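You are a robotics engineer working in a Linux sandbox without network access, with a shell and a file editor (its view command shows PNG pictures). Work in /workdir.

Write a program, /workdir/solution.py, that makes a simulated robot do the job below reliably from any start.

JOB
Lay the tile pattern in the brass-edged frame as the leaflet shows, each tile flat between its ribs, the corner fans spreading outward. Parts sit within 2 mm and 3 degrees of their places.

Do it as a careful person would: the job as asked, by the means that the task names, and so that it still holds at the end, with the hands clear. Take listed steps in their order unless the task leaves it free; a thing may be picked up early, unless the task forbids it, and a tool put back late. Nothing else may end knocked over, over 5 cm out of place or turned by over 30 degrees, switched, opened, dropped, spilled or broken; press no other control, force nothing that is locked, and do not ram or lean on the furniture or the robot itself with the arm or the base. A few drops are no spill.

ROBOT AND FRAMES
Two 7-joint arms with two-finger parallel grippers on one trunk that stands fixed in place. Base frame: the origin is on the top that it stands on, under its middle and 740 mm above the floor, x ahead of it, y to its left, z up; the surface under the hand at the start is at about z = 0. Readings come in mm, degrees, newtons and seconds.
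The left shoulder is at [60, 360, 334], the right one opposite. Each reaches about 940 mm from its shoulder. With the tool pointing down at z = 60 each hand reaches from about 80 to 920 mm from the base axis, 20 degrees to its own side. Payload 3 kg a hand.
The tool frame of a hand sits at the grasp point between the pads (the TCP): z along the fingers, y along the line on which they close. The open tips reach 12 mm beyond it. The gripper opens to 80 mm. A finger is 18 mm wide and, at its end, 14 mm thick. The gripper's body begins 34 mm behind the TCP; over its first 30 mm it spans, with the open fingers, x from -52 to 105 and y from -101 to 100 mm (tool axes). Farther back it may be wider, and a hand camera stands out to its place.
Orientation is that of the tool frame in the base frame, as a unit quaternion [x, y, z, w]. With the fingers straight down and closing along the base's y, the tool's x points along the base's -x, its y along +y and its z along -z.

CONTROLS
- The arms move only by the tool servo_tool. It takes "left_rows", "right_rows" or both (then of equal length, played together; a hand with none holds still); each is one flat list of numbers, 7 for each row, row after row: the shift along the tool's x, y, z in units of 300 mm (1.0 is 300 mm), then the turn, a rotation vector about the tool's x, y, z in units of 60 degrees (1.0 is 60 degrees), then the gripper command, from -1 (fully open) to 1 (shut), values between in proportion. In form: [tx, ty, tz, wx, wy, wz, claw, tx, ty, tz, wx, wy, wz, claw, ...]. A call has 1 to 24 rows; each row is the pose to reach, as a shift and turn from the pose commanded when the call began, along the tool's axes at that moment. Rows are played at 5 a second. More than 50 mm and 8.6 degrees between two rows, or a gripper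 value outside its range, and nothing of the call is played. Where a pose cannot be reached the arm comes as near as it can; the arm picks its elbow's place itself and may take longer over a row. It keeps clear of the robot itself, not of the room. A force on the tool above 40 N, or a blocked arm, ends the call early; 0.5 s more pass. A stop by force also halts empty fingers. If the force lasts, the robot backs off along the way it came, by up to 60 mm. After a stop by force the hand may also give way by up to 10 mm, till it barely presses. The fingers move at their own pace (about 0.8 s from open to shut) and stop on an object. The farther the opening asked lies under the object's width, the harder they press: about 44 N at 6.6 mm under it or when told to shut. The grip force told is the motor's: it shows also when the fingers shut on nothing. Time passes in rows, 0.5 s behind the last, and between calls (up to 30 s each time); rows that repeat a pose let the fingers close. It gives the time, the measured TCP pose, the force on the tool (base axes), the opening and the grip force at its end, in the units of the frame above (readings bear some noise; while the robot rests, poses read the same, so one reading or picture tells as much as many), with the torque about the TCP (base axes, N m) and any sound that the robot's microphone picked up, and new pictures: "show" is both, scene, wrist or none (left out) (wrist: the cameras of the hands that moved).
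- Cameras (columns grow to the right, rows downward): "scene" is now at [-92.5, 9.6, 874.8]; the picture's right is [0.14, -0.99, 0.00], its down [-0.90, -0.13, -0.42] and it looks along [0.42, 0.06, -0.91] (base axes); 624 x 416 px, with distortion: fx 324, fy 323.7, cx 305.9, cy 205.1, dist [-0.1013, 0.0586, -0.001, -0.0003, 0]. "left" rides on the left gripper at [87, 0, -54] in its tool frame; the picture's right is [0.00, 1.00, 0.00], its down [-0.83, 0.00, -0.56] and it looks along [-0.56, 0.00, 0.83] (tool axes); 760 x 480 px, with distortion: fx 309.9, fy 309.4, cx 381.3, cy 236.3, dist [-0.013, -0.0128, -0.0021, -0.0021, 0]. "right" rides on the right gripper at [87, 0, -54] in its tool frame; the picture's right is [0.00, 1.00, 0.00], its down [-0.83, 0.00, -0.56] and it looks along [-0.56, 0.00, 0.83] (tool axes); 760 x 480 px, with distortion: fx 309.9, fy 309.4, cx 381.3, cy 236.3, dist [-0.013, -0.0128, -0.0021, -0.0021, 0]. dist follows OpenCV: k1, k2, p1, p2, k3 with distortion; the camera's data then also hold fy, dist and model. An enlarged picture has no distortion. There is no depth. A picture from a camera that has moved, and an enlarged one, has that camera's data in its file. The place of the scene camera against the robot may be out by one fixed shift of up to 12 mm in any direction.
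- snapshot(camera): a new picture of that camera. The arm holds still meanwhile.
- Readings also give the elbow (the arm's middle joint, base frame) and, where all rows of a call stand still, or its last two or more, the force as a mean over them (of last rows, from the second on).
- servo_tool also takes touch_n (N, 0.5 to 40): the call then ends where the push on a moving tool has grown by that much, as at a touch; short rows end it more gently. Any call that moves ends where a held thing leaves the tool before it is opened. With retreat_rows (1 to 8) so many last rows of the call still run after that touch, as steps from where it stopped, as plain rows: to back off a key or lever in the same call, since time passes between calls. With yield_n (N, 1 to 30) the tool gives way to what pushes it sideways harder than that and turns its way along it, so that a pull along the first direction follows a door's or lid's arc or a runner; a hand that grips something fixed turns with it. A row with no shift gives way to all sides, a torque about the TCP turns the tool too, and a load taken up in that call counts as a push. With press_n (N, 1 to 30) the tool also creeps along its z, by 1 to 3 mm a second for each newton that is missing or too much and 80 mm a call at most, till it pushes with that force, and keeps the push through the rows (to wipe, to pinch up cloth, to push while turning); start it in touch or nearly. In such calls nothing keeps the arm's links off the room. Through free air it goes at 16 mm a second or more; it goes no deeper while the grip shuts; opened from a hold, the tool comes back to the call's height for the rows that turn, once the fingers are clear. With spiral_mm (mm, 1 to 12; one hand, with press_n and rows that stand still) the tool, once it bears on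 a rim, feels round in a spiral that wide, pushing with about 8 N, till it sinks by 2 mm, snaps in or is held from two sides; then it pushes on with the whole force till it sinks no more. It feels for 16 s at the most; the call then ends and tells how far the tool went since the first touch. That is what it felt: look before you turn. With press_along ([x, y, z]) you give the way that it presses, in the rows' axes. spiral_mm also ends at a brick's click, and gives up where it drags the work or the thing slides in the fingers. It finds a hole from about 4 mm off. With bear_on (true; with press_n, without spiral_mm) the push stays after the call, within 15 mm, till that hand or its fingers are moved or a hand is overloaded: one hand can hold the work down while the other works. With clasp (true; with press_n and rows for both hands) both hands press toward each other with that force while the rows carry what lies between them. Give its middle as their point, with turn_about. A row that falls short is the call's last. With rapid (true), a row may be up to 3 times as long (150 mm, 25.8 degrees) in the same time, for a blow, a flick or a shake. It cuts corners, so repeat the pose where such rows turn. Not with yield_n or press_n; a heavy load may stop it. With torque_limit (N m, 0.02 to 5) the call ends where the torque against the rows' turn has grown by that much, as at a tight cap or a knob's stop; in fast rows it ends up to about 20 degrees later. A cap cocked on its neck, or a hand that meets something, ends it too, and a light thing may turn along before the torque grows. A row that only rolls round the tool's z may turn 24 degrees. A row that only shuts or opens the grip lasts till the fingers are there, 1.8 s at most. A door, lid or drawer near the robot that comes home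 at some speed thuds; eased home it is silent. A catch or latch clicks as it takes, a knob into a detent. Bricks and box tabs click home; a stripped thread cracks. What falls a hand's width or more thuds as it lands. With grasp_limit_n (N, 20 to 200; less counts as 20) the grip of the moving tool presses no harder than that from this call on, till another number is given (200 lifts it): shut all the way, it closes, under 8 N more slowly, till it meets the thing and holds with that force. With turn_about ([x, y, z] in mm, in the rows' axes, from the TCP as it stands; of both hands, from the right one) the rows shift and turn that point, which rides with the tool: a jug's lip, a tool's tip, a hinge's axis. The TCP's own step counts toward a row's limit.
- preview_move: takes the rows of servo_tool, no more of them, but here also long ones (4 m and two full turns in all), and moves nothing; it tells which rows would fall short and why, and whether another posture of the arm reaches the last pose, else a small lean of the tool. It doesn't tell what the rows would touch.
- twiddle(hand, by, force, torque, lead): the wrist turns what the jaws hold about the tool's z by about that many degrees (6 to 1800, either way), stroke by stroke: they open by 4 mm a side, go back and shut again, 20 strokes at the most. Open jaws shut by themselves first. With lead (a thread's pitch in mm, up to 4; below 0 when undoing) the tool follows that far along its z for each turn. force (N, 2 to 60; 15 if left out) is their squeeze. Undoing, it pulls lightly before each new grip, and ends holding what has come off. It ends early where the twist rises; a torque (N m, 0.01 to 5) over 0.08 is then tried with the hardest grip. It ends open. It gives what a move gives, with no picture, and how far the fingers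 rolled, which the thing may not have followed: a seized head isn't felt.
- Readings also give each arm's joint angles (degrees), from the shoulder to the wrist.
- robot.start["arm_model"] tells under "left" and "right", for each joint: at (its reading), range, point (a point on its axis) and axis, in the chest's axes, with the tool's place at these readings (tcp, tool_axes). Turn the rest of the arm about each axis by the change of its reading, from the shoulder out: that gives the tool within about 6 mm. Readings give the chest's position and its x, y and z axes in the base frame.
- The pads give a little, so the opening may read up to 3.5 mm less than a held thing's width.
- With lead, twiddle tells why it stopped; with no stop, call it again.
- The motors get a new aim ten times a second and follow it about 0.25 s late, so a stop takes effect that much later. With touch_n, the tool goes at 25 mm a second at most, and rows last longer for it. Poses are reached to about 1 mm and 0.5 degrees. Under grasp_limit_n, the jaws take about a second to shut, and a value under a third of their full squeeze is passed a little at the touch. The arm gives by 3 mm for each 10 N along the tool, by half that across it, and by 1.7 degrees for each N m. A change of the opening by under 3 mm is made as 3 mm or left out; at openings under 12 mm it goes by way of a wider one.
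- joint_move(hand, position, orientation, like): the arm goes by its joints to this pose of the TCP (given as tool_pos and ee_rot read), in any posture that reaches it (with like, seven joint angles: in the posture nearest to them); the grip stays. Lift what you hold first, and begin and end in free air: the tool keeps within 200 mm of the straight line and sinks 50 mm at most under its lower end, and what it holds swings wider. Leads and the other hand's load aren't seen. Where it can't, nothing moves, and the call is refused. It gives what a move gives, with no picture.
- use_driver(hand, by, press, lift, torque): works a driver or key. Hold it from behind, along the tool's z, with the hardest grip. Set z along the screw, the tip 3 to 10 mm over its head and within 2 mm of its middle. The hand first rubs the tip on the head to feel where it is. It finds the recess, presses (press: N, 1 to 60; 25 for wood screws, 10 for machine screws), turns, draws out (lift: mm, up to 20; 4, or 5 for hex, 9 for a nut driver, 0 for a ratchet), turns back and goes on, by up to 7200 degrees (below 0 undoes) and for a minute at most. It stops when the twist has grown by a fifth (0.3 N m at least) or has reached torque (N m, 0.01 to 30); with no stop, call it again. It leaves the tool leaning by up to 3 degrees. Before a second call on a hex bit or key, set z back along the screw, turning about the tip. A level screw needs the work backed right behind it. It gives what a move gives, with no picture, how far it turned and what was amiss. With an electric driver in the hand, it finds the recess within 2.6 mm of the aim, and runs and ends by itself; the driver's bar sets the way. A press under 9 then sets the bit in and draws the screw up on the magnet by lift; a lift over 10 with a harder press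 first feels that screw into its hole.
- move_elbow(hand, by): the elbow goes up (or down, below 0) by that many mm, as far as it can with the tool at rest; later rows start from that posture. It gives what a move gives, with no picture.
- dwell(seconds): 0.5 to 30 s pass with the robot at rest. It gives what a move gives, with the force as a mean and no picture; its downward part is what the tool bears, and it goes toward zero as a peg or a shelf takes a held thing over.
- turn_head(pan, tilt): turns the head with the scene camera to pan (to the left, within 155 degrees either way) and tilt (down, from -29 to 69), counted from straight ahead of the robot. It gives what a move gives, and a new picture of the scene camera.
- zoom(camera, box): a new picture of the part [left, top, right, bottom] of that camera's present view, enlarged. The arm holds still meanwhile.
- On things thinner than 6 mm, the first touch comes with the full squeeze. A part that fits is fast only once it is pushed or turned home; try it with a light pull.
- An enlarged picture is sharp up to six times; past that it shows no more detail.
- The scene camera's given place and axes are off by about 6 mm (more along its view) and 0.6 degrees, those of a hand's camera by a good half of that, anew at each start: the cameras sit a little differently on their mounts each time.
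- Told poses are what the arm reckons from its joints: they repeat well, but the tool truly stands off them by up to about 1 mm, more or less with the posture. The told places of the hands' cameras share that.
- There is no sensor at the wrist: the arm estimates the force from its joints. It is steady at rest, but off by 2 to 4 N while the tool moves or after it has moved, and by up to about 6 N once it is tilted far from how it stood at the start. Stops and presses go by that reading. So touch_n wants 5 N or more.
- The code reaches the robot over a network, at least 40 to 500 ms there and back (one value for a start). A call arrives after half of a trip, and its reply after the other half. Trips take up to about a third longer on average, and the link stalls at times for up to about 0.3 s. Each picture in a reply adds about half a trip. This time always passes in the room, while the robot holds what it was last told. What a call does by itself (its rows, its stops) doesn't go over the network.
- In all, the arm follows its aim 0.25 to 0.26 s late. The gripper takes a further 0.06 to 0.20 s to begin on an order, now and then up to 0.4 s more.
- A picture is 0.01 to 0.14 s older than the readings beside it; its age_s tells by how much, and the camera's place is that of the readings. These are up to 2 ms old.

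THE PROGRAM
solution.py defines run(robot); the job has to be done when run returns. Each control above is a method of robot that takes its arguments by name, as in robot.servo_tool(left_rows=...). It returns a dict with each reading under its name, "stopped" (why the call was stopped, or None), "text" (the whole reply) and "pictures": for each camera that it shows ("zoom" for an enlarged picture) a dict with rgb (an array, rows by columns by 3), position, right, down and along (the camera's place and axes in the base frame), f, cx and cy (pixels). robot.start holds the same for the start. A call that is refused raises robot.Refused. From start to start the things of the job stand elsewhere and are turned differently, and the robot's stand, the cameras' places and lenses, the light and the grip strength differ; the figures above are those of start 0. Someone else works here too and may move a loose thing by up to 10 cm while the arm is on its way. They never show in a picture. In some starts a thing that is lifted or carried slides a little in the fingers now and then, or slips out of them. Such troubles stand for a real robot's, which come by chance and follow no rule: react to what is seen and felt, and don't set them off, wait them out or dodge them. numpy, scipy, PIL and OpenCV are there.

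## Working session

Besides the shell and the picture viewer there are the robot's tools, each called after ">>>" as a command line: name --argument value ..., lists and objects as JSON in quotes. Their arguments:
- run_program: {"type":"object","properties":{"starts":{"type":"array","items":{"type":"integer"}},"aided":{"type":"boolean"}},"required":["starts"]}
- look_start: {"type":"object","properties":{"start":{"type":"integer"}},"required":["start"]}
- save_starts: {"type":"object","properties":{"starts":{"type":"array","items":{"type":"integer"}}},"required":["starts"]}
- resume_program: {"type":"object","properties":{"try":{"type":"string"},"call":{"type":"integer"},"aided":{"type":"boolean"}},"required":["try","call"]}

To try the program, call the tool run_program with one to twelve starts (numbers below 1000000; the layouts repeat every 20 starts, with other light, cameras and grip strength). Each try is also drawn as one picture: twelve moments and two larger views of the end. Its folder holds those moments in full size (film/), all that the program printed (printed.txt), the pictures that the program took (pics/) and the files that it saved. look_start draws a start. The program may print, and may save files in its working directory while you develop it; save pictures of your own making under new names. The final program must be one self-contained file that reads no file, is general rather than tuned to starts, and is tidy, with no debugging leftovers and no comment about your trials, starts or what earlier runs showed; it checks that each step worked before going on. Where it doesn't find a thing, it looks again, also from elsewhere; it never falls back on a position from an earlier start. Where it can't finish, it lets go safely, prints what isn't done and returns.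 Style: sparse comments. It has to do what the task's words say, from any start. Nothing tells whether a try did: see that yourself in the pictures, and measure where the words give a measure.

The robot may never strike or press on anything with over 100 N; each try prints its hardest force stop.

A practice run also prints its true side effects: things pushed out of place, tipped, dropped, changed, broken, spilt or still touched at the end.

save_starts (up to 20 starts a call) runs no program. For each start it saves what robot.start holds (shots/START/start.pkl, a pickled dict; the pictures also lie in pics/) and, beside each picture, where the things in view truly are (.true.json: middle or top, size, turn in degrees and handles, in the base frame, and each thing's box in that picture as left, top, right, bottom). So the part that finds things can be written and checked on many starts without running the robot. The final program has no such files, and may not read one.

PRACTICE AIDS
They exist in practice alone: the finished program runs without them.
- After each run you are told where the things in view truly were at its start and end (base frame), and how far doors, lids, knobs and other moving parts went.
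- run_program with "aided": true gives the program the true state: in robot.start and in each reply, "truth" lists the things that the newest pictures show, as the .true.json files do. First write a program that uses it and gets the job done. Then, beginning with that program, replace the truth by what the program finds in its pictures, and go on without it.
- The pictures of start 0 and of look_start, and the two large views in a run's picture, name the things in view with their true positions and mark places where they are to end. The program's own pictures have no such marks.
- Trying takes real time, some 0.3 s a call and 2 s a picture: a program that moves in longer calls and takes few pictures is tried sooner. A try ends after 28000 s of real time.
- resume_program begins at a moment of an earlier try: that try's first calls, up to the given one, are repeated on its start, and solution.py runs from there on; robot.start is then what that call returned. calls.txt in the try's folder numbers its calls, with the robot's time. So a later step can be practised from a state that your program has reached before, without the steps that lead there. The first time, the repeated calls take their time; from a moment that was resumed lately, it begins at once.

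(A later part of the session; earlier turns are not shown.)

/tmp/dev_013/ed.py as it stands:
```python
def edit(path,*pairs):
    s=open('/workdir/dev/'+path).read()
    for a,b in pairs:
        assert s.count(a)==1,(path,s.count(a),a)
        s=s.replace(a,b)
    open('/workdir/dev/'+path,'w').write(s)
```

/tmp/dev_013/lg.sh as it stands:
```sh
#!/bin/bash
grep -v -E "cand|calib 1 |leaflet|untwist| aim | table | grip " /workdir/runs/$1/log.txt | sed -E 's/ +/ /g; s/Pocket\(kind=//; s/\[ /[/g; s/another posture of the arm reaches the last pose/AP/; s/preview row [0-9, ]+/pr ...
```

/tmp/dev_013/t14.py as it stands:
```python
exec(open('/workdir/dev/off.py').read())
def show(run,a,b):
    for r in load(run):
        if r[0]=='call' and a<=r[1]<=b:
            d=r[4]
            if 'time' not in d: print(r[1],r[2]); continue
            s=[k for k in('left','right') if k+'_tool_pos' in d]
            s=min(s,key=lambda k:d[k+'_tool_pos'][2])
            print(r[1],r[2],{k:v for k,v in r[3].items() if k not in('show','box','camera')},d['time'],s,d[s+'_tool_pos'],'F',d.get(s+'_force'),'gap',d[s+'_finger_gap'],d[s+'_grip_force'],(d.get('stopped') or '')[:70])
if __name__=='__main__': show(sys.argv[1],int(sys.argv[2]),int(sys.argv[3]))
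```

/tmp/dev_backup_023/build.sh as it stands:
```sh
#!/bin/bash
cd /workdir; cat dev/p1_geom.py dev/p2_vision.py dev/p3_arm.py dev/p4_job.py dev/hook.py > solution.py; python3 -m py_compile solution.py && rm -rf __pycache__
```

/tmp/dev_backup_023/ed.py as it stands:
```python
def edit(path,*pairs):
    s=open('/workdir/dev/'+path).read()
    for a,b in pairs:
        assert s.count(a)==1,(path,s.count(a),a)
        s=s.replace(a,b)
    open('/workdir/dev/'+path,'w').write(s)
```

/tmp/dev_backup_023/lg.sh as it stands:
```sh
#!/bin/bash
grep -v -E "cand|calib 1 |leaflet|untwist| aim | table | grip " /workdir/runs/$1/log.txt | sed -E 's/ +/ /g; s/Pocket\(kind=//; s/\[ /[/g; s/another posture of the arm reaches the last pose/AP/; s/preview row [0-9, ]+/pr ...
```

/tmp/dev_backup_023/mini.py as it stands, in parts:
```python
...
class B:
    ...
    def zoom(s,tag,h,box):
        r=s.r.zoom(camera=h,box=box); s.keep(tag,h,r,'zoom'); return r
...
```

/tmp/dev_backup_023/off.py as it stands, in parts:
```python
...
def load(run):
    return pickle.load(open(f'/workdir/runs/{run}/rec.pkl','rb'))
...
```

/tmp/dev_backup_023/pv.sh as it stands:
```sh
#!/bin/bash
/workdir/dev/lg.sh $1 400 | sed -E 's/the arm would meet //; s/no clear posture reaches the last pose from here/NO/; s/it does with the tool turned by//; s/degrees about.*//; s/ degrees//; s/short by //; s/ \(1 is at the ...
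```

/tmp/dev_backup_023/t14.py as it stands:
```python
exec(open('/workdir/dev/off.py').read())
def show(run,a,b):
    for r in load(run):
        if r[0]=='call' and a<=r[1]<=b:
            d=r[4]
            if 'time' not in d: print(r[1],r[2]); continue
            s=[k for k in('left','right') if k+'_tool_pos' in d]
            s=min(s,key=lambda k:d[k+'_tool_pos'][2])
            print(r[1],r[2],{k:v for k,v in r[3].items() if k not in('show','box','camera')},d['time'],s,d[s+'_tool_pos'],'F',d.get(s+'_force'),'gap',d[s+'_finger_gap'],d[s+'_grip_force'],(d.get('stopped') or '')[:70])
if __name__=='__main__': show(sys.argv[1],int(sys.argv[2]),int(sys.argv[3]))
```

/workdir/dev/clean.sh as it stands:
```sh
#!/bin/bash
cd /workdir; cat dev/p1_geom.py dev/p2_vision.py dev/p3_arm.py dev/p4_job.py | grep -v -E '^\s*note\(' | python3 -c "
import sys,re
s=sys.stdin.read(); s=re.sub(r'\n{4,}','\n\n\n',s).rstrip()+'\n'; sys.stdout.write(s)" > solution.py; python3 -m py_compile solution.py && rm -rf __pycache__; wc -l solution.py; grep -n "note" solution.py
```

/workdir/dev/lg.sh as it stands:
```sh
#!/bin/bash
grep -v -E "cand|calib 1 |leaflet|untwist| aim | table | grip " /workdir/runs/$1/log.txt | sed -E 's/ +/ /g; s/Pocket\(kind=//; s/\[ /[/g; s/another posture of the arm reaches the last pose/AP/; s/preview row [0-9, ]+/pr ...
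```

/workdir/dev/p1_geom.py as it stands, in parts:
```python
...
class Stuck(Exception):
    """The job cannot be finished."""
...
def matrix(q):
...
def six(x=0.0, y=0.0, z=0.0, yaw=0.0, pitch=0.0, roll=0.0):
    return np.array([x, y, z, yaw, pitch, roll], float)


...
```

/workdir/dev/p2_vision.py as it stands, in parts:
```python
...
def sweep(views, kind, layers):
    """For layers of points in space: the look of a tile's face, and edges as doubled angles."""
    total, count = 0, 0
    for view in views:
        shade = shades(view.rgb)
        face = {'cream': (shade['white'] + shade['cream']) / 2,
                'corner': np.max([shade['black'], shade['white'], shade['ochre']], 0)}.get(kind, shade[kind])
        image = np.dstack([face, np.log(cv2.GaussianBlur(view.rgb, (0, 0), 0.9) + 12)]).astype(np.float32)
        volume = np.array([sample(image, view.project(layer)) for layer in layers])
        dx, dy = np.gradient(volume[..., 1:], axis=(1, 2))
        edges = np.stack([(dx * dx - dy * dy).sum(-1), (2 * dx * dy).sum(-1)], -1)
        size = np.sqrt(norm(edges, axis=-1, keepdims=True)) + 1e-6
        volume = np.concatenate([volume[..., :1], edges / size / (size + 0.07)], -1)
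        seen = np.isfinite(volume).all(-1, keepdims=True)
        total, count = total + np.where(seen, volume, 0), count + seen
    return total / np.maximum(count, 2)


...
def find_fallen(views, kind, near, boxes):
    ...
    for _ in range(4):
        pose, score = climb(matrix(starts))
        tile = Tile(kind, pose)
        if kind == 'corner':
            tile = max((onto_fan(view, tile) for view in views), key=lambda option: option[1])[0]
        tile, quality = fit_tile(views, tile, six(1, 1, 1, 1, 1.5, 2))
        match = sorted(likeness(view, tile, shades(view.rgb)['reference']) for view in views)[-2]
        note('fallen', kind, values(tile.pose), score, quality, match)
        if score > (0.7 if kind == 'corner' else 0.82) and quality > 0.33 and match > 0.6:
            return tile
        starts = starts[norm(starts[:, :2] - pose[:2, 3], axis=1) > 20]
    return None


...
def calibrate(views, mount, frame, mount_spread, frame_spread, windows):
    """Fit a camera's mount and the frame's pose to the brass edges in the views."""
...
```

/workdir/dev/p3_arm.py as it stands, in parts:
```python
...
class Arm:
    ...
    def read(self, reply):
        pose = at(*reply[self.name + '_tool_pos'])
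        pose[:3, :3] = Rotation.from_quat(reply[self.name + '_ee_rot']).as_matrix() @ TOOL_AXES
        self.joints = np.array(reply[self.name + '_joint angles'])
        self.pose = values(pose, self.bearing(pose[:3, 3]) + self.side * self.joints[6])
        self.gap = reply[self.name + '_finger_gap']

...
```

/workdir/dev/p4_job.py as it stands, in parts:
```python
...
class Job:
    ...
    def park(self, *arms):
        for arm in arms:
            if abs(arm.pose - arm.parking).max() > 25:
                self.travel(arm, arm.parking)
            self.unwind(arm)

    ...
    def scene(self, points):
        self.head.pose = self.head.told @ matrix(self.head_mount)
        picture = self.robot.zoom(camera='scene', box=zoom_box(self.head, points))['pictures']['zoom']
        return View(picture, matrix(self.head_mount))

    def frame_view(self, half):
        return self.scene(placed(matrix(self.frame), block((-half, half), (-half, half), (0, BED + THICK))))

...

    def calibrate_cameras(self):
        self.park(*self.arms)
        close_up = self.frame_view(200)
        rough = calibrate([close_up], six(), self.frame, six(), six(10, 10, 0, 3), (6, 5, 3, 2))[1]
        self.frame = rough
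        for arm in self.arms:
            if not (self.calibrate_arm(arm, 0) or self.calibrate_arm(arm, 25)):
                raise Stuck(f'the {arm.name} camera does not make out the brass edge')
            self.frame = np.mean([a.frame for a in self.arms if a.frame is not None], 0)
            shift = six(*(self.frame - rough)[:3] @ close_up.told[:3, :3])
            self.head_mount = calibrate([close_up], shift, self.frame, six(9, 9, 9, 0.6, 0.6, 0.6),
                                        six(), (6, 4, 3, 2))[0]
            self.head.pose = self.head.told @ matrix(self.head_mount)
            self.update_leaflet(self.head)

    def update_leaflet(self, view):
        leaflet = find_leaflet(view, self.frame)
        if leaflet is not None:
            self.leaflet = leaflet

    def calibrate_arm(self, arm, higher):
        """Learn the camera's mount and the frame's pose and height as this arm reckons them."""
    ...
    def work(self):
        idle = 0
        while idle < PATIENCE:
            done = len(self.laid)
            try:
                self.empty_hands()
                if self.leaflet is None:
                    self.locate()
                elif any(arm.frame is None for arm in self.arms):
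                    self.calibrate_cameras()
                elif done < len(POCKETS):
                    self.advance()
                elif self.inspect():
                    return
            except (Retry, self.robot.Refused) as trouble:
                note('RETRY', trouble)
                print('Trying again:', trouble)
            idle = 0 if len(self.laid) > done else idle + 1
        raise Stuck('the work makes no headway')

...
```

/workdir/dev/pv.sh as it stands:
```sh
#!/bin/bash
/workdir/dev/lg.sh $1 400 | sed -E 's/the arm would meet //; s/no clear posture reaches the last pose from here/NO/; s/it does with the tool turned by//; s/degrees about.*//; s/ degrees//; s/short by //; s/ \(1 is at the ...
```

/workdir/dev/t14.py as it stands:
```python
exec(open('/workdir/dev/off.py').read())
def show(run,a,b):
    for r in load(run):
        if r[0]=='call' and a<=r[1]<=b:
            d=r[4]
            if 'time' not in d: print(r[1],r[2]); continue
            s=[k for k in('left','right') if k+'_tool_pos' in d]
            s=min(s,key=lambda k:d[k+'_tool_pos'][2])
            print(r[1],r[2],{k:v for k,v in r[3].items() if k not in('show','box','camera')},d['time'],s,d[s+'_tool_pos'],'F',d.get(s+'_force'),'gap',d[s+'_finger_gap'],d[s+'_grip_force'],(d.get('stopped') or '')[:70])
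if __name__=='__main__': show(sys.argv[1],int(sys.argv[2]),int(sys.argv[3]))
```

```bash
cd /workdir/dev; python3 - <<'E'
from ed import edit
edit('p2_vision.py',
("""                'corner': np.max([shade['black'], shade['white'], shade['ochre']], 0)}.get(kind, shade[kind])""",
"""                'corner': 1.4 * shade['black'] + 0.3 * shade['white']}.get(kind, shade[kind])"""),
("if score > (0.7 if kind == 'corner' else 0.82) and quality > 0.33 and match > 0.6:","if score + quality > 1.2 and quality > 0.33 and match > 0.6:"))
E
timeout 570 python3 t33.py corner 024_start7 024_start4 017_start10 017_start12 017_start13 017_start16 017_start18 | cut -c1-170; python3 - <<'E'
import pickle
S=pickle.load(open('set.pkl','rb')); print(*[i for i,o in enumerate(S) if o['kind']=='corner'])
E
```

```text
24:7 486 corner old N new Y T [([486.0, 27.0, 24.0], 29)] [487 26 17] 0.79 0.52 0.71 7s
24:7 558 corner old N new N T [([486.0, 27.0, 24.0], 29)] [487 18 20] 0.68 0.39 0.00 | [482 29 14] 0.61 0.26 0.21 | [484 -131 13] 0.43 0.20 0.07 | [404 -93 25] 0.31 0.04 
24:7 571 corner old N new Y T [([486.0, 27.0, 24.0], 29)] [489 27 17] 0.80 0.52 0.85 7s
24:7 584 corner old N new N T [] [485 -131 13] 0.40 0.15 0.33 | [325 -132 16] 0.37 0.12 0.22 | [402 -102 28] 0.33 0.04 0.32 | [363 -101 26] 0.29 0.04 0.14 13s
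24:7 620 corner old N new N T [] [539 205 8] 0.67 0.37 0.81 | [594 161 2] 0.46 0.16 0.08 | [700 112 -2] 0.42 0.06 0.00 | [572 147 -1] 0.38 0.09 0.52 12s
24:7 758 corner old Y new Y T [([486.0, 27.0, 24.0], 29), ([418.0, 25.0, 30.0], 0)] [487 25 17] 0.83 0.52 0.93 7s
24:7 1110 corner old Y new Y T [([408.0, -259.0, 6.0], 0)] [408 -258 -2] 0.96 0.58 0.95 6s
24:7 1232 corner old Y new Y T [([343.0, -51.0, 30.0], 0)] [343 -50 23] 0.75 0.55 0.94 6s
24:7 1468 corner old Y new Y T [] [500 -244 15] 0.89 0.29 -0.31 | [492 -229 8] 0.80 0.47 0.81 7s
24:7 1484 corner old N new N T [] [493 -226 9] 0.43 0.24 0.32 | [486 -136 11] 0.40 0.17 0.26 | [412 -103 24] 0.39 0.07 0.15 | [575 -247 -1] 0.33 0.10 0.34 13s
24:7 1551 corner old N new N T [([486.0, 27.0, 24.0], 29)] [487 17 19] 0.66 0.40 0.00 | [487 27 12] 0.59 0.31 0.11 | [335 -128 21] 0.44 0.20 0.00 | [483 -131 13] 0.42 0.1
24:7 1564 corner old N new Y T [([486.0, 27.0, 24.0], 29)] [489 28 17] 0.80 0.44 0.82 7s
24:7 1577 corner old Y new Y T [([490.0, -224.0, 6.0], 0)] [491 -223 -2] 0.91 0.62 0.94 6s
24:4 398 corner old Y new Y T [([401.0, 385.0, 6.0], 0)] [402 385 -1] 0.92 0.56 0.96 5s
24:4 424 corner old Y new Y T [([429.0, -186.0, 6.0], 0)] [430 -185 -1] 0.92 0.58 0.94 4s
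24:4 497 corner old N new Y T [([331.0, 36.0, 30.0], 0)] [331 37 23] 0.63 0.58 0.95 4s
24:4 566 corner old Y new Y T [([331.0, 36.0, 30.0], 0)] [332 36 23] 0.92 0.59 0.94 4s
17:10 668 corner old Y new Y T [([422.0, -288.0, 6.0], 0)] [422 -288 -1] 1.04 0.63 0.95 5s
17:10 720 corner old Y new Y T [([442.0, -191.0, 6.0], 0)] [442 -191 -1] 0.94 0.55 0.95 5s
17:10 802 corner old Y new Y T [([386.0, -248.0, 6.0], 0)] [387 -247 -1] 0.98 0.59 0.95 7s
17:10 843 corner old Y new Y T [([380.0, -253.0, 6.0], 0)] [380 -253 -1] 1.03 0.59 0.94 6s
17:12 685 corner old Y new Y T [([430.0, 5.0, 6.0], 0)] [430 5 -1] 0.90 0.56 0.95 5s
17:13 546 corner old N new N T [([476.0, -7.0, 23.0], 35)] [476 -6 16] 0.66 0.47 0.88 | [482 18 10] 0.47 0.15 0.25 | [566 -99 -3] 0.40 0.10 0.07 | [566 -79 -3] 0.34 0.09 
17:13 656 corner old Y new Y T [([362.0, 132.0, 30.0], 0)] [361 132 24] 0.78 0.52 0.94 5s
17:13 728 corner old Y new Y T [([450.0, -43.0, 6.0], 0)] [450 -42 -1] 0.81 0.55 0.92 6s
17:18 630 corner old Y new Y T [([349.0, -101.0, 6.0], 0)] [465 -132 11] 1.03 0.46 0.00 | [349 -102 -1] 0.79 0.54 0.95 9s
17:18 657 corner old Y new Y T [([326.0, -34.0, 25.0], 22)] [328 -34 19] 0.75 0.58 0.95 7s
29 30 31 32 42 43 44 45 46
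```

```bash
cd /workdir/dev; python3 - <<'E'
from ed import edit
edit('p2_vision.py',("1.4 * shade['black'] + 0.3 * shade['white']","1.7 * shade['black'] + 0.4 * shade['white']"))
E
timeout 575 python3 t29.py > t29.out; awk '{print}' t29.out | sed -E 's/ tilt / t/; s/ [0-9]+s$//' | paste - - | cut -c1-150
```

```text
0 flower t0 [-0 -1 -1 0 0] s 1.10 q 0.52 m 1.00	1 green t0 [-0 -0 -1 0 1] s 1.24 q 0.50 m 1.00
2 cream t19 [-0 -0 -1 0 -0] s 1.28 q 0.56 m 0.98	3 cream t24 [-0 -0 -1 -0 -0] s 1.36 q 0.62 m 1.00
4 cream t0 [-1 -0 -1 0 0] s 1.33 q 0.60 m 0.90	5 cream t0 [-1 -0 -0 0 1] s 1.34 q 0.60 m 0.91
6 border t180 NONE [ -77 126 10 89 -178] s 0.22 q 0.33 m 0.00	7 border FAR t180 NONE [ -8 28 9 -4 -144] s 0.59 q 0.10 m 0.39
8 border FAR t180 NONE [ -29 248 10 -1 -176] s 0.21 q 0.23 m 0.00	9 border t2 [-0 -0 -1 0 1] s 1.20 q 0.55 m 1.00
10 border t2 [-0 -1 -1 -0 2] s 1.08 q 0.53 m 0.91	11 border FAR t2 NONE [ 11 160 -4 0 1] s 0.23 q 0.34 m 0.00
12 border t0 [-0 -0 -1 -0 0] s 1.20 q 0.51 m 1.00	13 border t0 [ 1 -1 -1 0 1] s 1.09 q 0.65 m 0.95
14 border FAR t0 NONE [ 2 161 -1 0 2] s 0.23 q 0.35 m 0.00	15 border t2 [ 0 0 -1 0 0] s 1.05 q 0.55 m 1.00
16 border t2 [-1 1 -1 0 1] s 1.19 q 0.56 m 0.98	17 border t180 NONE [ 17 75 28 -1 -175] s 0.75 q 0.25 m 0.79
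18 green t9 [ 1 -0 -1 -0 -1] s 1.20 q 0.54 m 1.00	19 green t17 [ 1 1 -1 0 1] s 1.22 q 0.50 m 1.00
20 green t17 [ 1 1 -1 0 1] s 1.19 q 0.52 m 1.00	21 cream t0 [ 1 0 -0 -0 2] s 1.24 q 0.60 m 0.89
22 cream t4 [ 0 -0 -1 -0 -1] s 1.28 q 0.67 m 0.97	23 cream t4 [ 0 -0 -1 -0 -1] s 1.41 q 0.68 m 1.00
24 cream t0 [ 1 -0 -1 0 0] s 1.35 q 0.61 m 1.00	25 cream t4 [ 0 0 -1 0 -0] s 1.45 q 0.67 m 1.00
26 cream t3 [-0 -0 -1 0 1] s 1.47 q 0.65 m 1.00	27 border t0 [ 1 0 -0 -1 1] s 1.24 q 0.55 m 1.00
28 border t0 [ 1 0 -1 -0 1] s 1.22 q 0.50 m 1.00	29 corner t180 NONE [ 81 138 1 -144 -155] s 0.39 q 0.06 m -0.07
30 corner FAR t180 NONE [ -9 97 11 -52 -176] s 0.48 q 0.15 m 0.24	31 corner FAR t180 NONE [ -83 226 29 39 -152] s 0.42 q 0.04 m 0.28
32 corner t180 NONE [ 1 0 -1 -90 -176] s 0.37 q 0.05 m 0.15	33 green t20 [ 0 1 -2 0 0] s 1.20 q 0.51 m 1.00
34 border t0 [ 0 1 -1 0 1] s 1.42 q 0.61 m 1.00	35 border t0 [-0 0 -1 -0 4] s 1.04 q 0.51 m 1.00
36 border t0 [ 0 -0 -1 -0 2] s 1.24 q 0.59 m 0.99	37 border t2 [ 1 0 -1 0 -0] s 1.14 q 0.52 m 1.00
38 border t2 [ 1 0 -1 -0 -1] s 1.30 q 0.52 m 1.00	39 border t2 [ 1 0 -1 0 0] s 1.27 q 0.55 m 0.94
40 border t0 [ 0 0 -1 0 1] s 1.20 q 0.60 m 1.00	41 border t0 [ 0 -0 -1 -0 0] s 1.28 q 0.45 m 1.00
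42 corner t0 [ 1 1 -1 -1 2] s 0.86 q 0.60 m 0.95	43 corner t0 [ 1 0 -1 0 3] s 0.83 q 0.51 m 0.95
44 corner FAR t0 NONE [-61 152 -10 81 6] s 0.42 q 0.11 m 0.26	45 corner t0 [ 0 1 -1 0 2] s 1.06 q 0.62 m 0.94
46 corner FAR t0 NONE [184 223 -26 168 4] s 0.42 q 0.06 m 0.24	47 flower t0 [-0 -0 -1 -0 1] s 1.12 q 0.52 m 1.00
48 flower FAR t0 [ 0 10 -3 6 28] s 1.00 q 0.44 m 0.86	49 green t0 [-1 -0 -1 -0 1] s 1.25 q 0.52 m 1.00
50 green t8 [-1 -1 -1 -0 -0] s 1.23 q 0.49 m 1.00	51 green t0 [-0 -0 -2 0 1] s 1.29 q 0.50 m 1.00
52 cream t0 [-1 0 -1 0 0] s 1.12 q 0.56 m 0.95	53 cream FAR t0 NONE [112 614 -10 -77 36] s 0.31 q 0.09 m 0.37
54 green t0 [-0 0 -2 -0 2] s 1.37 q 0.50 m 1.00	55 green t4 [ 0 -0 -1 0 -0] s 1.25 q 0.46 m 1.00
56 cream t0 [-0 -0 -1 -0 1] s 1.42 q 0.60 m 0.99	57 cream t9 [ 0 0 -1 0 -1] s 1.44 q 0.69 m 1.00
58 cream t22 [-0 -0 -1 0 -1] s 1.29 q 0.70 m 1.00	59 cream t3 [-1 0 -1 0 1] s 1.47 q 0.67 m 1.00
60 cream t3 [-1 0 -1 0 0] s 1.48 q 0.69 m 1.00	61 border t0 [-0 -0 -1 -0 4] s 1.30 q 0.49 m 1.00
62 border t0 [ 0 0 -1 0 1] s 1.29 q 0.53 m 1.00	63 border t0 [ 0 -0 -1 0 1] s 1.20 q 0.50 m 1.00
64 border FAR t0 NONE [ -5 238 14 8 10] s 0.78 q 0.38 m 0.87	65 border FAR t0 NONE [ -4 244 8 8 0] s 0.65 q 0.37 m 0.89
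66 border t0 [ 0 -1 -1 0 1] s 1.16 q 0.49 m 1.00	67 border t8 [-1 -0 -1 0 -1] s 1.09 q 0.49 m 1.00
68 border FAR t0 NONE [ -6 245 25 -16 5] s 0.78 q 0.36 m 0.87	69 border FAR t0 NONE [ -5 251 20 -17 1] s 0.63 q 0.36 m 0.89
70 border t0 [ 0 -0 -2 0 6] s 1.00 q 0.45 m 1.00	71 border FAR t0 NONE [-20 242 27 -16 12] s 0.66 q 0.20 m 0.65
```

```bash
cd /workdir/dev; python3 - <<'E'
from ed import edit
edit('p2_vision.py',("score + quality > 1.2 and","score + quality > 1.25 and"))
edit('p4_job.py',
("""    def calibrate_cameras(self):
        self.park(*self.arms)
        close_up = self.frame_view(200)
        rough = calibrate([close_up], six(), self.frame, six(), six(10, 10, 0, 3), (6, 5, 3, 2))[1]
        self.frame = rough
        for arm in self.arms:
            if not (self.calibrate_arm(arm, 0) or self.calibrate_arm(arm, 25)):
                raise Stuck(f'the {arm.name} camera does not make out the brass edge')
            self.frame = np.mean([a.frame for a in self.arms if a.frame is not None], 0)
            shift = six(*(self.frame - rough)[:3] @ close_up.told[:3, :3])
            self.head_mount = calibrate([close_up], shift, self.frame, six(9, 9, 9, 0.6, 0.6, 0.6),
                                        six(), (6, 4, 3, 2))[0]
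            self.head.pose = self.head.told @ matrix(self.head_mount)
            self.update_leaflet(self.head)
""",
"""    def calibrate_cameras(self, arm):
        \"\"\"Calibrate a hand's camera on the frame, and the head's to agree with it.\"\"\"
        self.park(*self.arms)
        close_up = self.frame_view(200)
        self.frame = calibrate([close_up], self.head_mount, self.frame, six(), six(10, 10, 0, 3),
                               (6, 5, 3, 2))[1]
        if not (self.calibrate_arm(arm, 0) or self.calibrate_arm(arm, 25)):
            raise Stuck(f'the {arm.name} camera does not make out the brass edge')
        frame = np.mean([a.frame for a in self.arms if a.frame is not None], 0)
        guess = self.head_mount + six(*(frame - self.frame)[:3] @ close_up.told[:3, :3])
        mount, _, good = calibrate([close_up], guess, frame, six(9, 9, 9, 0.6, 0.6, 0.6), six(), (6, 4, 3, 2))
        if not good:
            raise Stuck('the head camera does not make out the brass edge')
        self.frame, self.head_mount = frame, mount
        self.head.pose = self.head.told @ matrix(mount)
        self.update_leaflet(self.head)
"""),
("""                elif any(arm.frame is None for arm in self.arms):
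                    self.calibrate_cameras()
""",
"""                elif waiting := [arm for arm in self.arms if arm.frame is None]:
                    self.calibrate_cameras(waiting[0])
"""),
("""        self.head.pose = self.head.told @ matrix(self.head_mount)
        picture = self.robot.zoom(camera='scene'""","""        picture = self.robot.zoom(camera='scene'"""))
E
grep -n "self.head\b\|self.head\." p4_job.py; python3 lint.py 2>&1 | tail -5; ./build.sh; grep -h "calib 1 " ../runs/02[013]*/log.txt | awk '{print $(NF-1)}' | sort -n | head -8 | tr '\n' ' '
```

```text
8:        self.head, self.head_mount = None, six()
118:        picture = self.robot.zoom(camera='scene', box=zoom_box(self.head, points))['pictures']['zoom']
132:            self.head = View(self.robot.turn_head(pan=pan, tilt=tilt)['pictures']['scene'], np.eye(4))
133:            self.frame = find_frame([self.head])
134:            self.leaflet = None if self.frame is None else find_leaflet(self.head, self.frame)
153:        self.head.pose = self.head.told @ matrix(mount)
154:        self.update_leaflet(self.head)
unused arg leaflet_edges eye
unused arg carry_aside pockets
232.0 235.0 236.0 244.0 248.0 272.0 275.0 287.0 
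```

>>> run_program --starts '[17,7]' --aided true

```text
start 17: the program ran to its end; ended at 978 s after 667 calls; force stops 0; side effects: none; picture: runs/025_start17/film.png
truly, at the start (base frame, mm): flower tile middle [398.0, 238.0, 6.0], turned 89.0 degrees; oblong tile middle [129.0, 217.0, 6.0], turned -85.0 degrees; border tile middle [250.0, 315.0, 6.0], turned -11.0 degrees; corner tile middle [337.0, -188.0, 6.0], turned 85.0 degrees; oblong tile middle [119.0, -154.0, 6.0], turned -120.0 degrees; border tile middle [247.0, 404.0, 6.0], turned 26.0 degrees; corner tile middle [458.0, -272.0, 6.0], turned -75.0 degrees; oblong tile middle [247.0, -213.0, 6.0], turned -57.0 degrees; border tile middle [255.0, -312.0, 6.0], turned 3.0 degrees; corner tile middle [339.0, 179.0, 6.0], turned 149.0 degrees; oblong tile middle [242.0, 200.0, 6.0], turned -89.0 degrees; border tile middle [401.0, -406.0, 6.0], turned -10.0 degrees; corner tile middle [566.0, -244.0, 6.0], turned 94.0 degrees; leaflet middle [554.0, 0.0, 133.0], turned -90.0 degrees
truly, at the end (base frame, mm): flower tile middle [305.0, -1.0, 18.0], turned 90.0 degrees; oblong tile middle [349.0, -22.0, 18.0], turned -90.0 degrees; border tile middle [223.0, 0.0, 18.0], turned -90.0 degrees; corner tile middle [223.0, 82.0, 18.0], turned 90.0 degrees; oblong tile middle [283.0, -43.0, 18.0], turned -180.0 degrees; border tile middle [388.0, 1.0, 18.0], turned -90.0 degrees; corner tile middle [387.0, -82.0, 18.0], turned -91.0 degrees; oblong tile middle [262.0, 22.0, 18.0], turned -90.0 degrees; border tile middle [306.0, 82.0, 18.0], turned 0.0 degrees; corner tile middle [222.0, -82.0, 18.0], turned -180.0 degrees; oblong tile middle [327.0, 43.0, 18.0], turned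 0.0 degrees; border tile middle [306.0, -82.0, 18.0], turned 0.0 degrees; corner tile middle [387.0, 82.0, 18.0], turned 1.0 degrees
Trying again: injected calibration stop
Trying again: injected drop
Trying again: the right arm stopped: stopped in row 3 (right hand): the held thing left the tool; the commanded pose is now the measured one
Trying again: injected drop

start 7: the program ran to its end; ended at 986 s after 647 calls; force stops 1, the hardest at 40 N; side effects: none; picture: runs/025_start7/film.png
truly, at the start (base frame, mm): flower tile middle [470.0, 115.0, 6.0], turned 77.0 degrees; oblong tile middle [246.0, 71.0, 6.0], turned -99.0 degrees; border tile middle [411.0, 299.0, 6.0], turned 1.0 degrees; corner tile middle [493.0, -222.0, 6.0], turned -15.0 degrees; oblong tile middle [217.0, -244.0, 6.0], turned -101.0 degrees; border tile middle [479.0, 358.0, 6.0], turned -11.0 degrees; corner tile middle [596.0, -310.0, 6.0], turned -94.0 degrees; oblong tile middle [426.0, -280.0, 6.0], turned -77.0 degrees; border tile middle [286.0, -361.0, 6.0], turned -16.0 degrees; corner tile middle [572.0, 216.0, 6.0], turned -89.0 degrees; oblong tile middle [410.0, 203.0, 6.0], turned -102.0 degrees; border tile middle [352.0, -456.0, 6.0], turned -27.0 degrees; corner tile middle [660.0, -318.0, 6.0], turned 68.0 degrees; leaflet middle [654.0, -50.0, 133.0], turned -90.0 degrees
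truly, at the end (base frame, mm): flower tile middle [405.0, -50.0, 18.0], turned 90.0 degrees; oblong tile middle [449.0, -72.0, 18.0], turned -90.0 degrees; border tile middle [406.0, 32.0, 18.0], turned 0.0 degrees; corner tile middle [487.0, 33.0, 18.0], turned 0.0 degrees; oblong tile middle [427.0, -6.0, 18.0], turned -179.0 degrees; border tile middle [404.0, -132.0, 18.0], turned -1.0 degrees; corner tile middle [488.0, -131.0, 18.0], turned -90.0 degrees; oblong tile middle [362.0, -28.0, 18.0], turned -90.0 degrees; border tile middle [488.0, -50.0, 18.0], turned -90.0 degrees; corner tile middle [323.0, -132.0, 18.0], turned 180.0 degrees; oblong tile middle [384.0, -93.0, 18.0], turned 180.0 degrees; border tile middle [324.0, -49.0, 18.0], turned -90.0 degrees; corner tile middle [323.0, 33.0, 18.0], turned 90.0 degrees
Trying again: injected calibration stop
Trying again: injected drop
Trying again: the fingers missed the border tile
```

```bash
cd /workdir; dev/pv.sh 025_start7 130 | grep -v -E "posture|inspect|preview" | grep -B12 -A12 -E "fingers missed" ; grep STOP runs/025_start7/log.txt | cut -c1-120; grep -E "calib 1 |leaflet" runs/025_start17/log.txt | sed -E 's/ +/ /g'
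```

```text
306 hover border [0.2 -0.26 0.13 0.54 0. 0. ] 0.61
311 held [-1.01 -0.03 -21.25 -0.13 -1.21 0. ] 0.69
311 INJECT misplace 3.32 1.69
314 held [-1.01 -0.05 -21. -0.08 -1.14 0. ] 0.64
321 down 1.4
327 press 4.8
331 press 5.2
332 STOP stopped in row 16 (right hand): the force on the tool passed its limit at 40 N (the readings are from after the stop); th
334 press 0.0
338 unwind right 0.0 20
344 PLAN 'border', x=82, y=0, yaw=90) left [286.04 -360.29 15.3 -196.47 0. 0. ] -89.88 20.37
348 hover border [-0.76 0.69 0. 0.55 0. 0. ] 0.52
353 RETRY the fingers missed the border tile
380 fallen border [224.64 -408.96 -1.56 -16.8 0.51 -18.04] 0.88 0.49 0.68
395 unwind left 12.27 80
411 RELAY border right [234.85 -412.04 18.21 -16.8 40. 0. ] [300.21 -277.79 18.21 -16.8 40. 0. ] 25.23
413 hover border [0.23 2.2 -0.17 0.34 0. 0. ] 0.5
418 held [3.84 0.52 -20.71 -0.19 -40.03 0.12] 0.53
430 PLAN 'border', x=82, y=0, yaw=90) left [290.04 -274.8 15.3 -16.67 0. 0. ] -89.88 18.31
433 hover border [-0.54 0.15 -0.18 -0.3 0. 0. ] 0.59
438 held [0.05 -0.05 -16.03 -0.03 -0.03 0. ] 0.62
442 held [-0.01 0.51 -18.27 0.01 0.03 -0. ] 0.63
444 down -0.1
449 press -0.3
450 INJECT slide
332   STOP stopped in row 16 (right hand): the force on the tool passed its limit at 40 N (the readings are from after t
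3 leaflet [438.38 -11.52 0. 0. 0. 0. ] 0.96 [0.74 0.8 0.78]
4 calib 1 [0. 0. 0. 0. 0. 0.] [291.16 -11.19 0. -0.32 0. 0. ] 267.0 0.67
38 calib 1 [-7.4 4.61 -4.09 -0.18 -0.26 1.12] [304.48 0.47 -0.2 0.01 0. 0. ] 346.0 0.38
38 leaflet [456.32 0.87 0. 0.18 0. 0. ] 0.95 [0.74 0.8 0.78]
45 calib 1 [-7.4 4.61 -4.09 -0.18 -0.26 1.12] [304.41 0.48 -0.2 0.01 0. 0. ] 350.0 0.35
51 calib 1 [-7.4 4.61 -4.09 -0.18 -0.26 1.12] [304.4 0.34 -0.2 -0.01 0. 0. ] 347.0 0.32
85 calib 1 [-5.33 3.61 -4.24 -0.16 -0.38 1.08] [304.73 0.33 -0.1 -0. 0. 0. ] 343.0 0.28
85 leaflet [456.9 1.64 0. 0.08 0. 0. ] 0.95 [0.74 0.8 0.78]
92 leaflet [456.04 0.2 0. 0. 0. 0. ] 0.98 [0.75 0.79 0.81]
```

```bash
cd /workdir; python3 dev/t14.py 025_start7 346 358 | cut -c1-200; sed -n '/^348 /,/^380 /p' runs/025_start7/log.txt | cut -c1-160 | head -30; python3 - <<'E'
exec(open('/workdir/dev/off.py').read())
R=load('025_start7')
for r in R:
    if r[0]=='call' and 346<=r[1]<=380 and r[2] in('zoom','snapshot'):
        print(r[1],[(t['centre'],t['yaw'],t['tilt']) for t in r[4].get('truth',[]) if 'border' in t['name'] and t['centre'][1]<-200])
E
```

```text
346 servo_tool {} 515.0 left [309.4, -243.2, 106.1] F [-1.5, -1.6, -2.3] gap 38.1 0.1 
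347 servo_tool {} 517.9 left [286.6, -359.8, 76.1] F [-1.1, -1.4, -1.7] gap 38.1 0.1 
348 zoom
349 servo_tool {'touch_n': 15} 520.7 left [286.3, -360.6, 35.4] F [-2.3, -2.3, -2.5] gap 38.1 0.0 
350 servo_tool {'touch_n': 6.0} 523.8 left [287.1, -360.7, 12.4] F [-0.5, -1.6, 0.9] gap 38.1 0.2 stopped in row 12 (left hand): the force on the tool changed by as muc
351 servo_tool {'touch_n': 15} 524.9 left [285.9, -361.7, 15.6] F [0.0, -0.4, -1.3] gap 38.1 0.1 
352 servo_tool {} 526.7 left [285.9, -361.7, 15.5] F [0.0, -0.3, -1.3] gap 0.0 24.9 
353 servo_tool {} 528.6 left [285.9, -361.6, 15.5] F [0.0, -0.4, -1.4] gap 38.1 0.2 
354 servo_tool {} 529.9 left [286.2, -361.2, 62.0] F [-1.3, -1.9, -2.2] gap 38.1 0.0 
355 preview_move
356 preview_move
357 preview_move
358 preview_move
348 hover border [-0.76  0.69  0.    0.55  0.    0.  ] 0.52
350 table 0.1
353 RETRY the fingers missed the border tile
355   preview row 5, 6, 7 (row 5: the arm would meet the other arm; short by 3.0 mm and 8.0 degrees; no clear posture reaches the last pose from here; it does w
356   preview row 8 (row 8: the arm would meet the other arm; short by 9.0 mm and 3.0 degrees; no clear posture reaches the last pose from here; it does with th
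357   preview row 10 (row 10: the arm would meet the other arm; short by 10.0 mm and 8.0 degrees; no clear posture reaches the last pose from here; it does with
358   preview row 4, 5 (row 4: the arm would meet the other arm; short by 8.0 mm and 16.0 degrees; no clear posture reaches the last pose from here; it does wit
359   preview row 3, 4, 5, 6, 7 (row 3: the arm would meet the other arm; short by 22.0 mm and 1.0 degrees; no clear posture reaches the last pose from here; it
360   preview row 3, 4, 5, 6, 7 (row 3: the arm would meet the other arm; short by 61.0 mm and 4.0 degrees; no clear posture reaches the last pose from here; it
361   preview row 2 (row 2: the arm would meet the other arm; short by 21.0 mm and 19.0 degrees; no clear posture reaches the last pose from here; it does with 
362   preview row 1, 2, 3, 4 (row 1: the arm would meet the other arm; short by 10.0 mm and 1.0 degrees; no clear posture reaches the last pose from here; it do
363   preview row 4 (row 4: the arm would meet the other arm; short by 16.0 mm and 5.0 degrees; no clear posture reaches the last pose from here; it does with t
364   preview row 1 (row 1: the arm would meet the other arm; short by 19.0 mm and 2.0 degrees; no clear posture reaches the last pose from here; it does with t
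365   preview row 3 (row 3: the arm would meet the other arm; short by 7.0 mm and 0.0 degrees; no clear posture reaches the last pose from here; it does with th
366   preview row 4 (row 4: the arm would meet the other arm; short by 20.0 mm and 1.0 degrees; no clear posture reaches the last pose from here; it does with t
367   preview row 3, 4, 5, 6, 7 (row 3: the arm would meet the other arm; short by 16.0 mm and 23.0 degrees; no clear posture reaches the last pose from here; i
380 fallen border [ 224.64 -408.96   -1.56  -16.8     0.51  -18.04] 0.88 0.49 0.68
348 [([286.0, -361.0, 6.0], -16.0, 0)]
371 [([225.0, -407.0, 6.0], -17.0, 0)]
374 [([225.0, -407.0, 6.0], -17.0, 0)]
377 [([225.0, -407.0, 6.0], -17.0, 0)]
380 [([225.0, -407.0, 6.0], -17.0, 0)]
```

```bash
cd /workdir; dev/clean.sh; python3 dev/lint.py 2>&1 | tail; grep -n "#" solution.py; grep -n -E "open\(|pickle|truth|import os|sleep" solution.py; awk '{ if (length($0)>110) print FILENAME": "FNR": "length($0) }' solution.py; sed -n '/^def find_fallen/,/^def mosaic/p' solution.py; md5sum solution.py; python3 -c "import pyflakes" 2>&1
```

```text
1380 solution.py
unused arg leaflet_edges eye
unused def run
unused arg carry_aside pockets
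25:# In the leaflet's order. A corner tile's fan spreads toward its own +x, +y.
41:# The frame: heights of its bed and brass, and the brass in section as (distance out, height).
47:TIP = 12.3  # fingertip beyond the grasp point
48:BITE = 9.0  # how far down a tile's side the fingers reach
50:PATIENCE = 16  # steps in a row that may pass without a tile being laid
64:# Geometry
182:# Vision
580:# Arms
753:# The job
765:    # Getting about
865:    # Finding things
956:            # Glare can make a green tile pass for cream, never the other way round.
1004:    # Planning
1101:    # Handling
1237:    # The steps
def find_fallen(views, kind, near, boxes):
    """The tile that rests near a point at any height and tilt, on the table or the boxes, or None."""
    step, reach = 1.5, 110
    xs, ys = near[:2, None] + step * np.arange(-reach, reach + 1)
    layers = [ground(xs, ys, z) for z in np.arange(0, 57, step)]
    volume, floor = sweep(views, kind, layers), heights(boxes, layers[0])
    half, along = np.r_[SIZE[kind], 0] / 2, np.linspace(-0.85, 0.85, 8)
    rim = np.vstack([block(along, (-1,), (0,)), block(along, (1,), (0,)), block((-1, 1), along, (0,))]) * half
    inside = block(along, (-0.7, 0, 0.7), (0,)) * half

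    def cells(poses, points, z):
        world = (points + (0, 0, z)) @ poses[:, :3, :3].swapaxes(1, 2) + poses[:, None, :3, 3]
        index = np.rint((world - layers[0][0, 0]) / step).astype(int)[..., [2, 0, 1]]
        return tuple(np.moveaxis(index.clip(0, np.array(volume.shape[:3]) - 1), -1, 0))

    def scores(poses, volume):
        turn = 2 * np.arctan2(poses[:, 1, :1], poses[:, 0, :1])
        edges = volume[cells(poses, rim, THICK)]
        edges = (edges[..., 1] * np.cos(turn) + edges[..., 2] * np.sin(turn)).reshape(-1, 4, 8).mean(2)
        outline = np.sqrt((edges * (-1, -1, 1, 1)).clip(0, None) + 0.02).mean(1)
        face = volume[cells(poses, inside, THICK)][..., 0].mean(1)
        z, x, y = cells(poses, inside, 0)
        gaps = z * step - floor[x, y]
        sunk, afloat = (-gaps - 1.5).clip(0, None).mean(1), (gaps.min(1) - 6).clip(0, None)
        height, away = poses[:, 2, 3], abs(poses[:, :2, 3] - near[:2]).max(1)
        astray = (poses[:, 2, 2] < 0.75) | (away > 130) | (height < -3)
        return outline * (0.3 + face) - 0.15 * sunk - 0.03 * afloat - 0.003 * height - astray

    softened = {blur: gaussian_filter(volume, (blur, blur, blur, 0)) * (1, 1 + blur, 1 + blur)
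                for blur in (2.5, 1.2, 0.5)}
    stride = six(1.5, 1.2, 1.2, 60 / half[0], 60 / half[0], 3)

    def climb(poses):
        for (blur, soft), keep in zip(softened.items(), (150, 60, 30)):
            poses = poses[np.argsort(-scores(poses, soft))[:keep]]
            for shrink in blur * 0.8 ** np.arange(6):
                jitter = matrix(RANDOM.normal(size=(keep, 40, 6)) * stride * shrink)
                tries = np.concatenate([poses[:, None], poses[:, None] @ jitter], 1)
                found = scores(tries.reshape(-1, 4, 4), soft).reshape(keep, -1)
                poses = tries[np.arange(keep), found.argmax(1)]
        return poses[found.max(1).argmax()], found.max()

    starts = six(*near[:2]) + RANDOM.uniform(-1, 1, (120000, 6)) * six(125, 125, 0, 90)
    below = floor[cells(matrix(starts), inside, 0)[1:]]
    starts[:, 2] = (below.max(1) + below.mean(1)) / 2 + RANDOM.uniform(0, 3, len(starts))
    for _ in range(4):
        pose, score = climb(matrix(starts))
        tile = Tile(kind, pose)
        if kind == 'corner':
            tile = max((onto_fan(view, tile) for view in views), key=lambda option: option[1])[0]
        tile, quality = fit_tile(views, tile, six(1, 1, 1, 1, 1.5, 2))
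        match = sorted(likeness(view, tile, shades(view.rgb)['reference']) for view in views)[-2]
        if score + quality > 1.25 and quality > 0.33 and match > 0.6:
            return tile
        starts = starts[norm(starts[:, :2] - pose[:2, 3], axis=1) > 20]
    return None


def mosaic(views, points):
62a737206ad6c2eb12c9360245be6140  solution.py
Traceback (most recent call last):
  File "<string>", line 1, in <module>
    import pyflakes
ModuleNotFoundError: No module named 'pyflakes'
```

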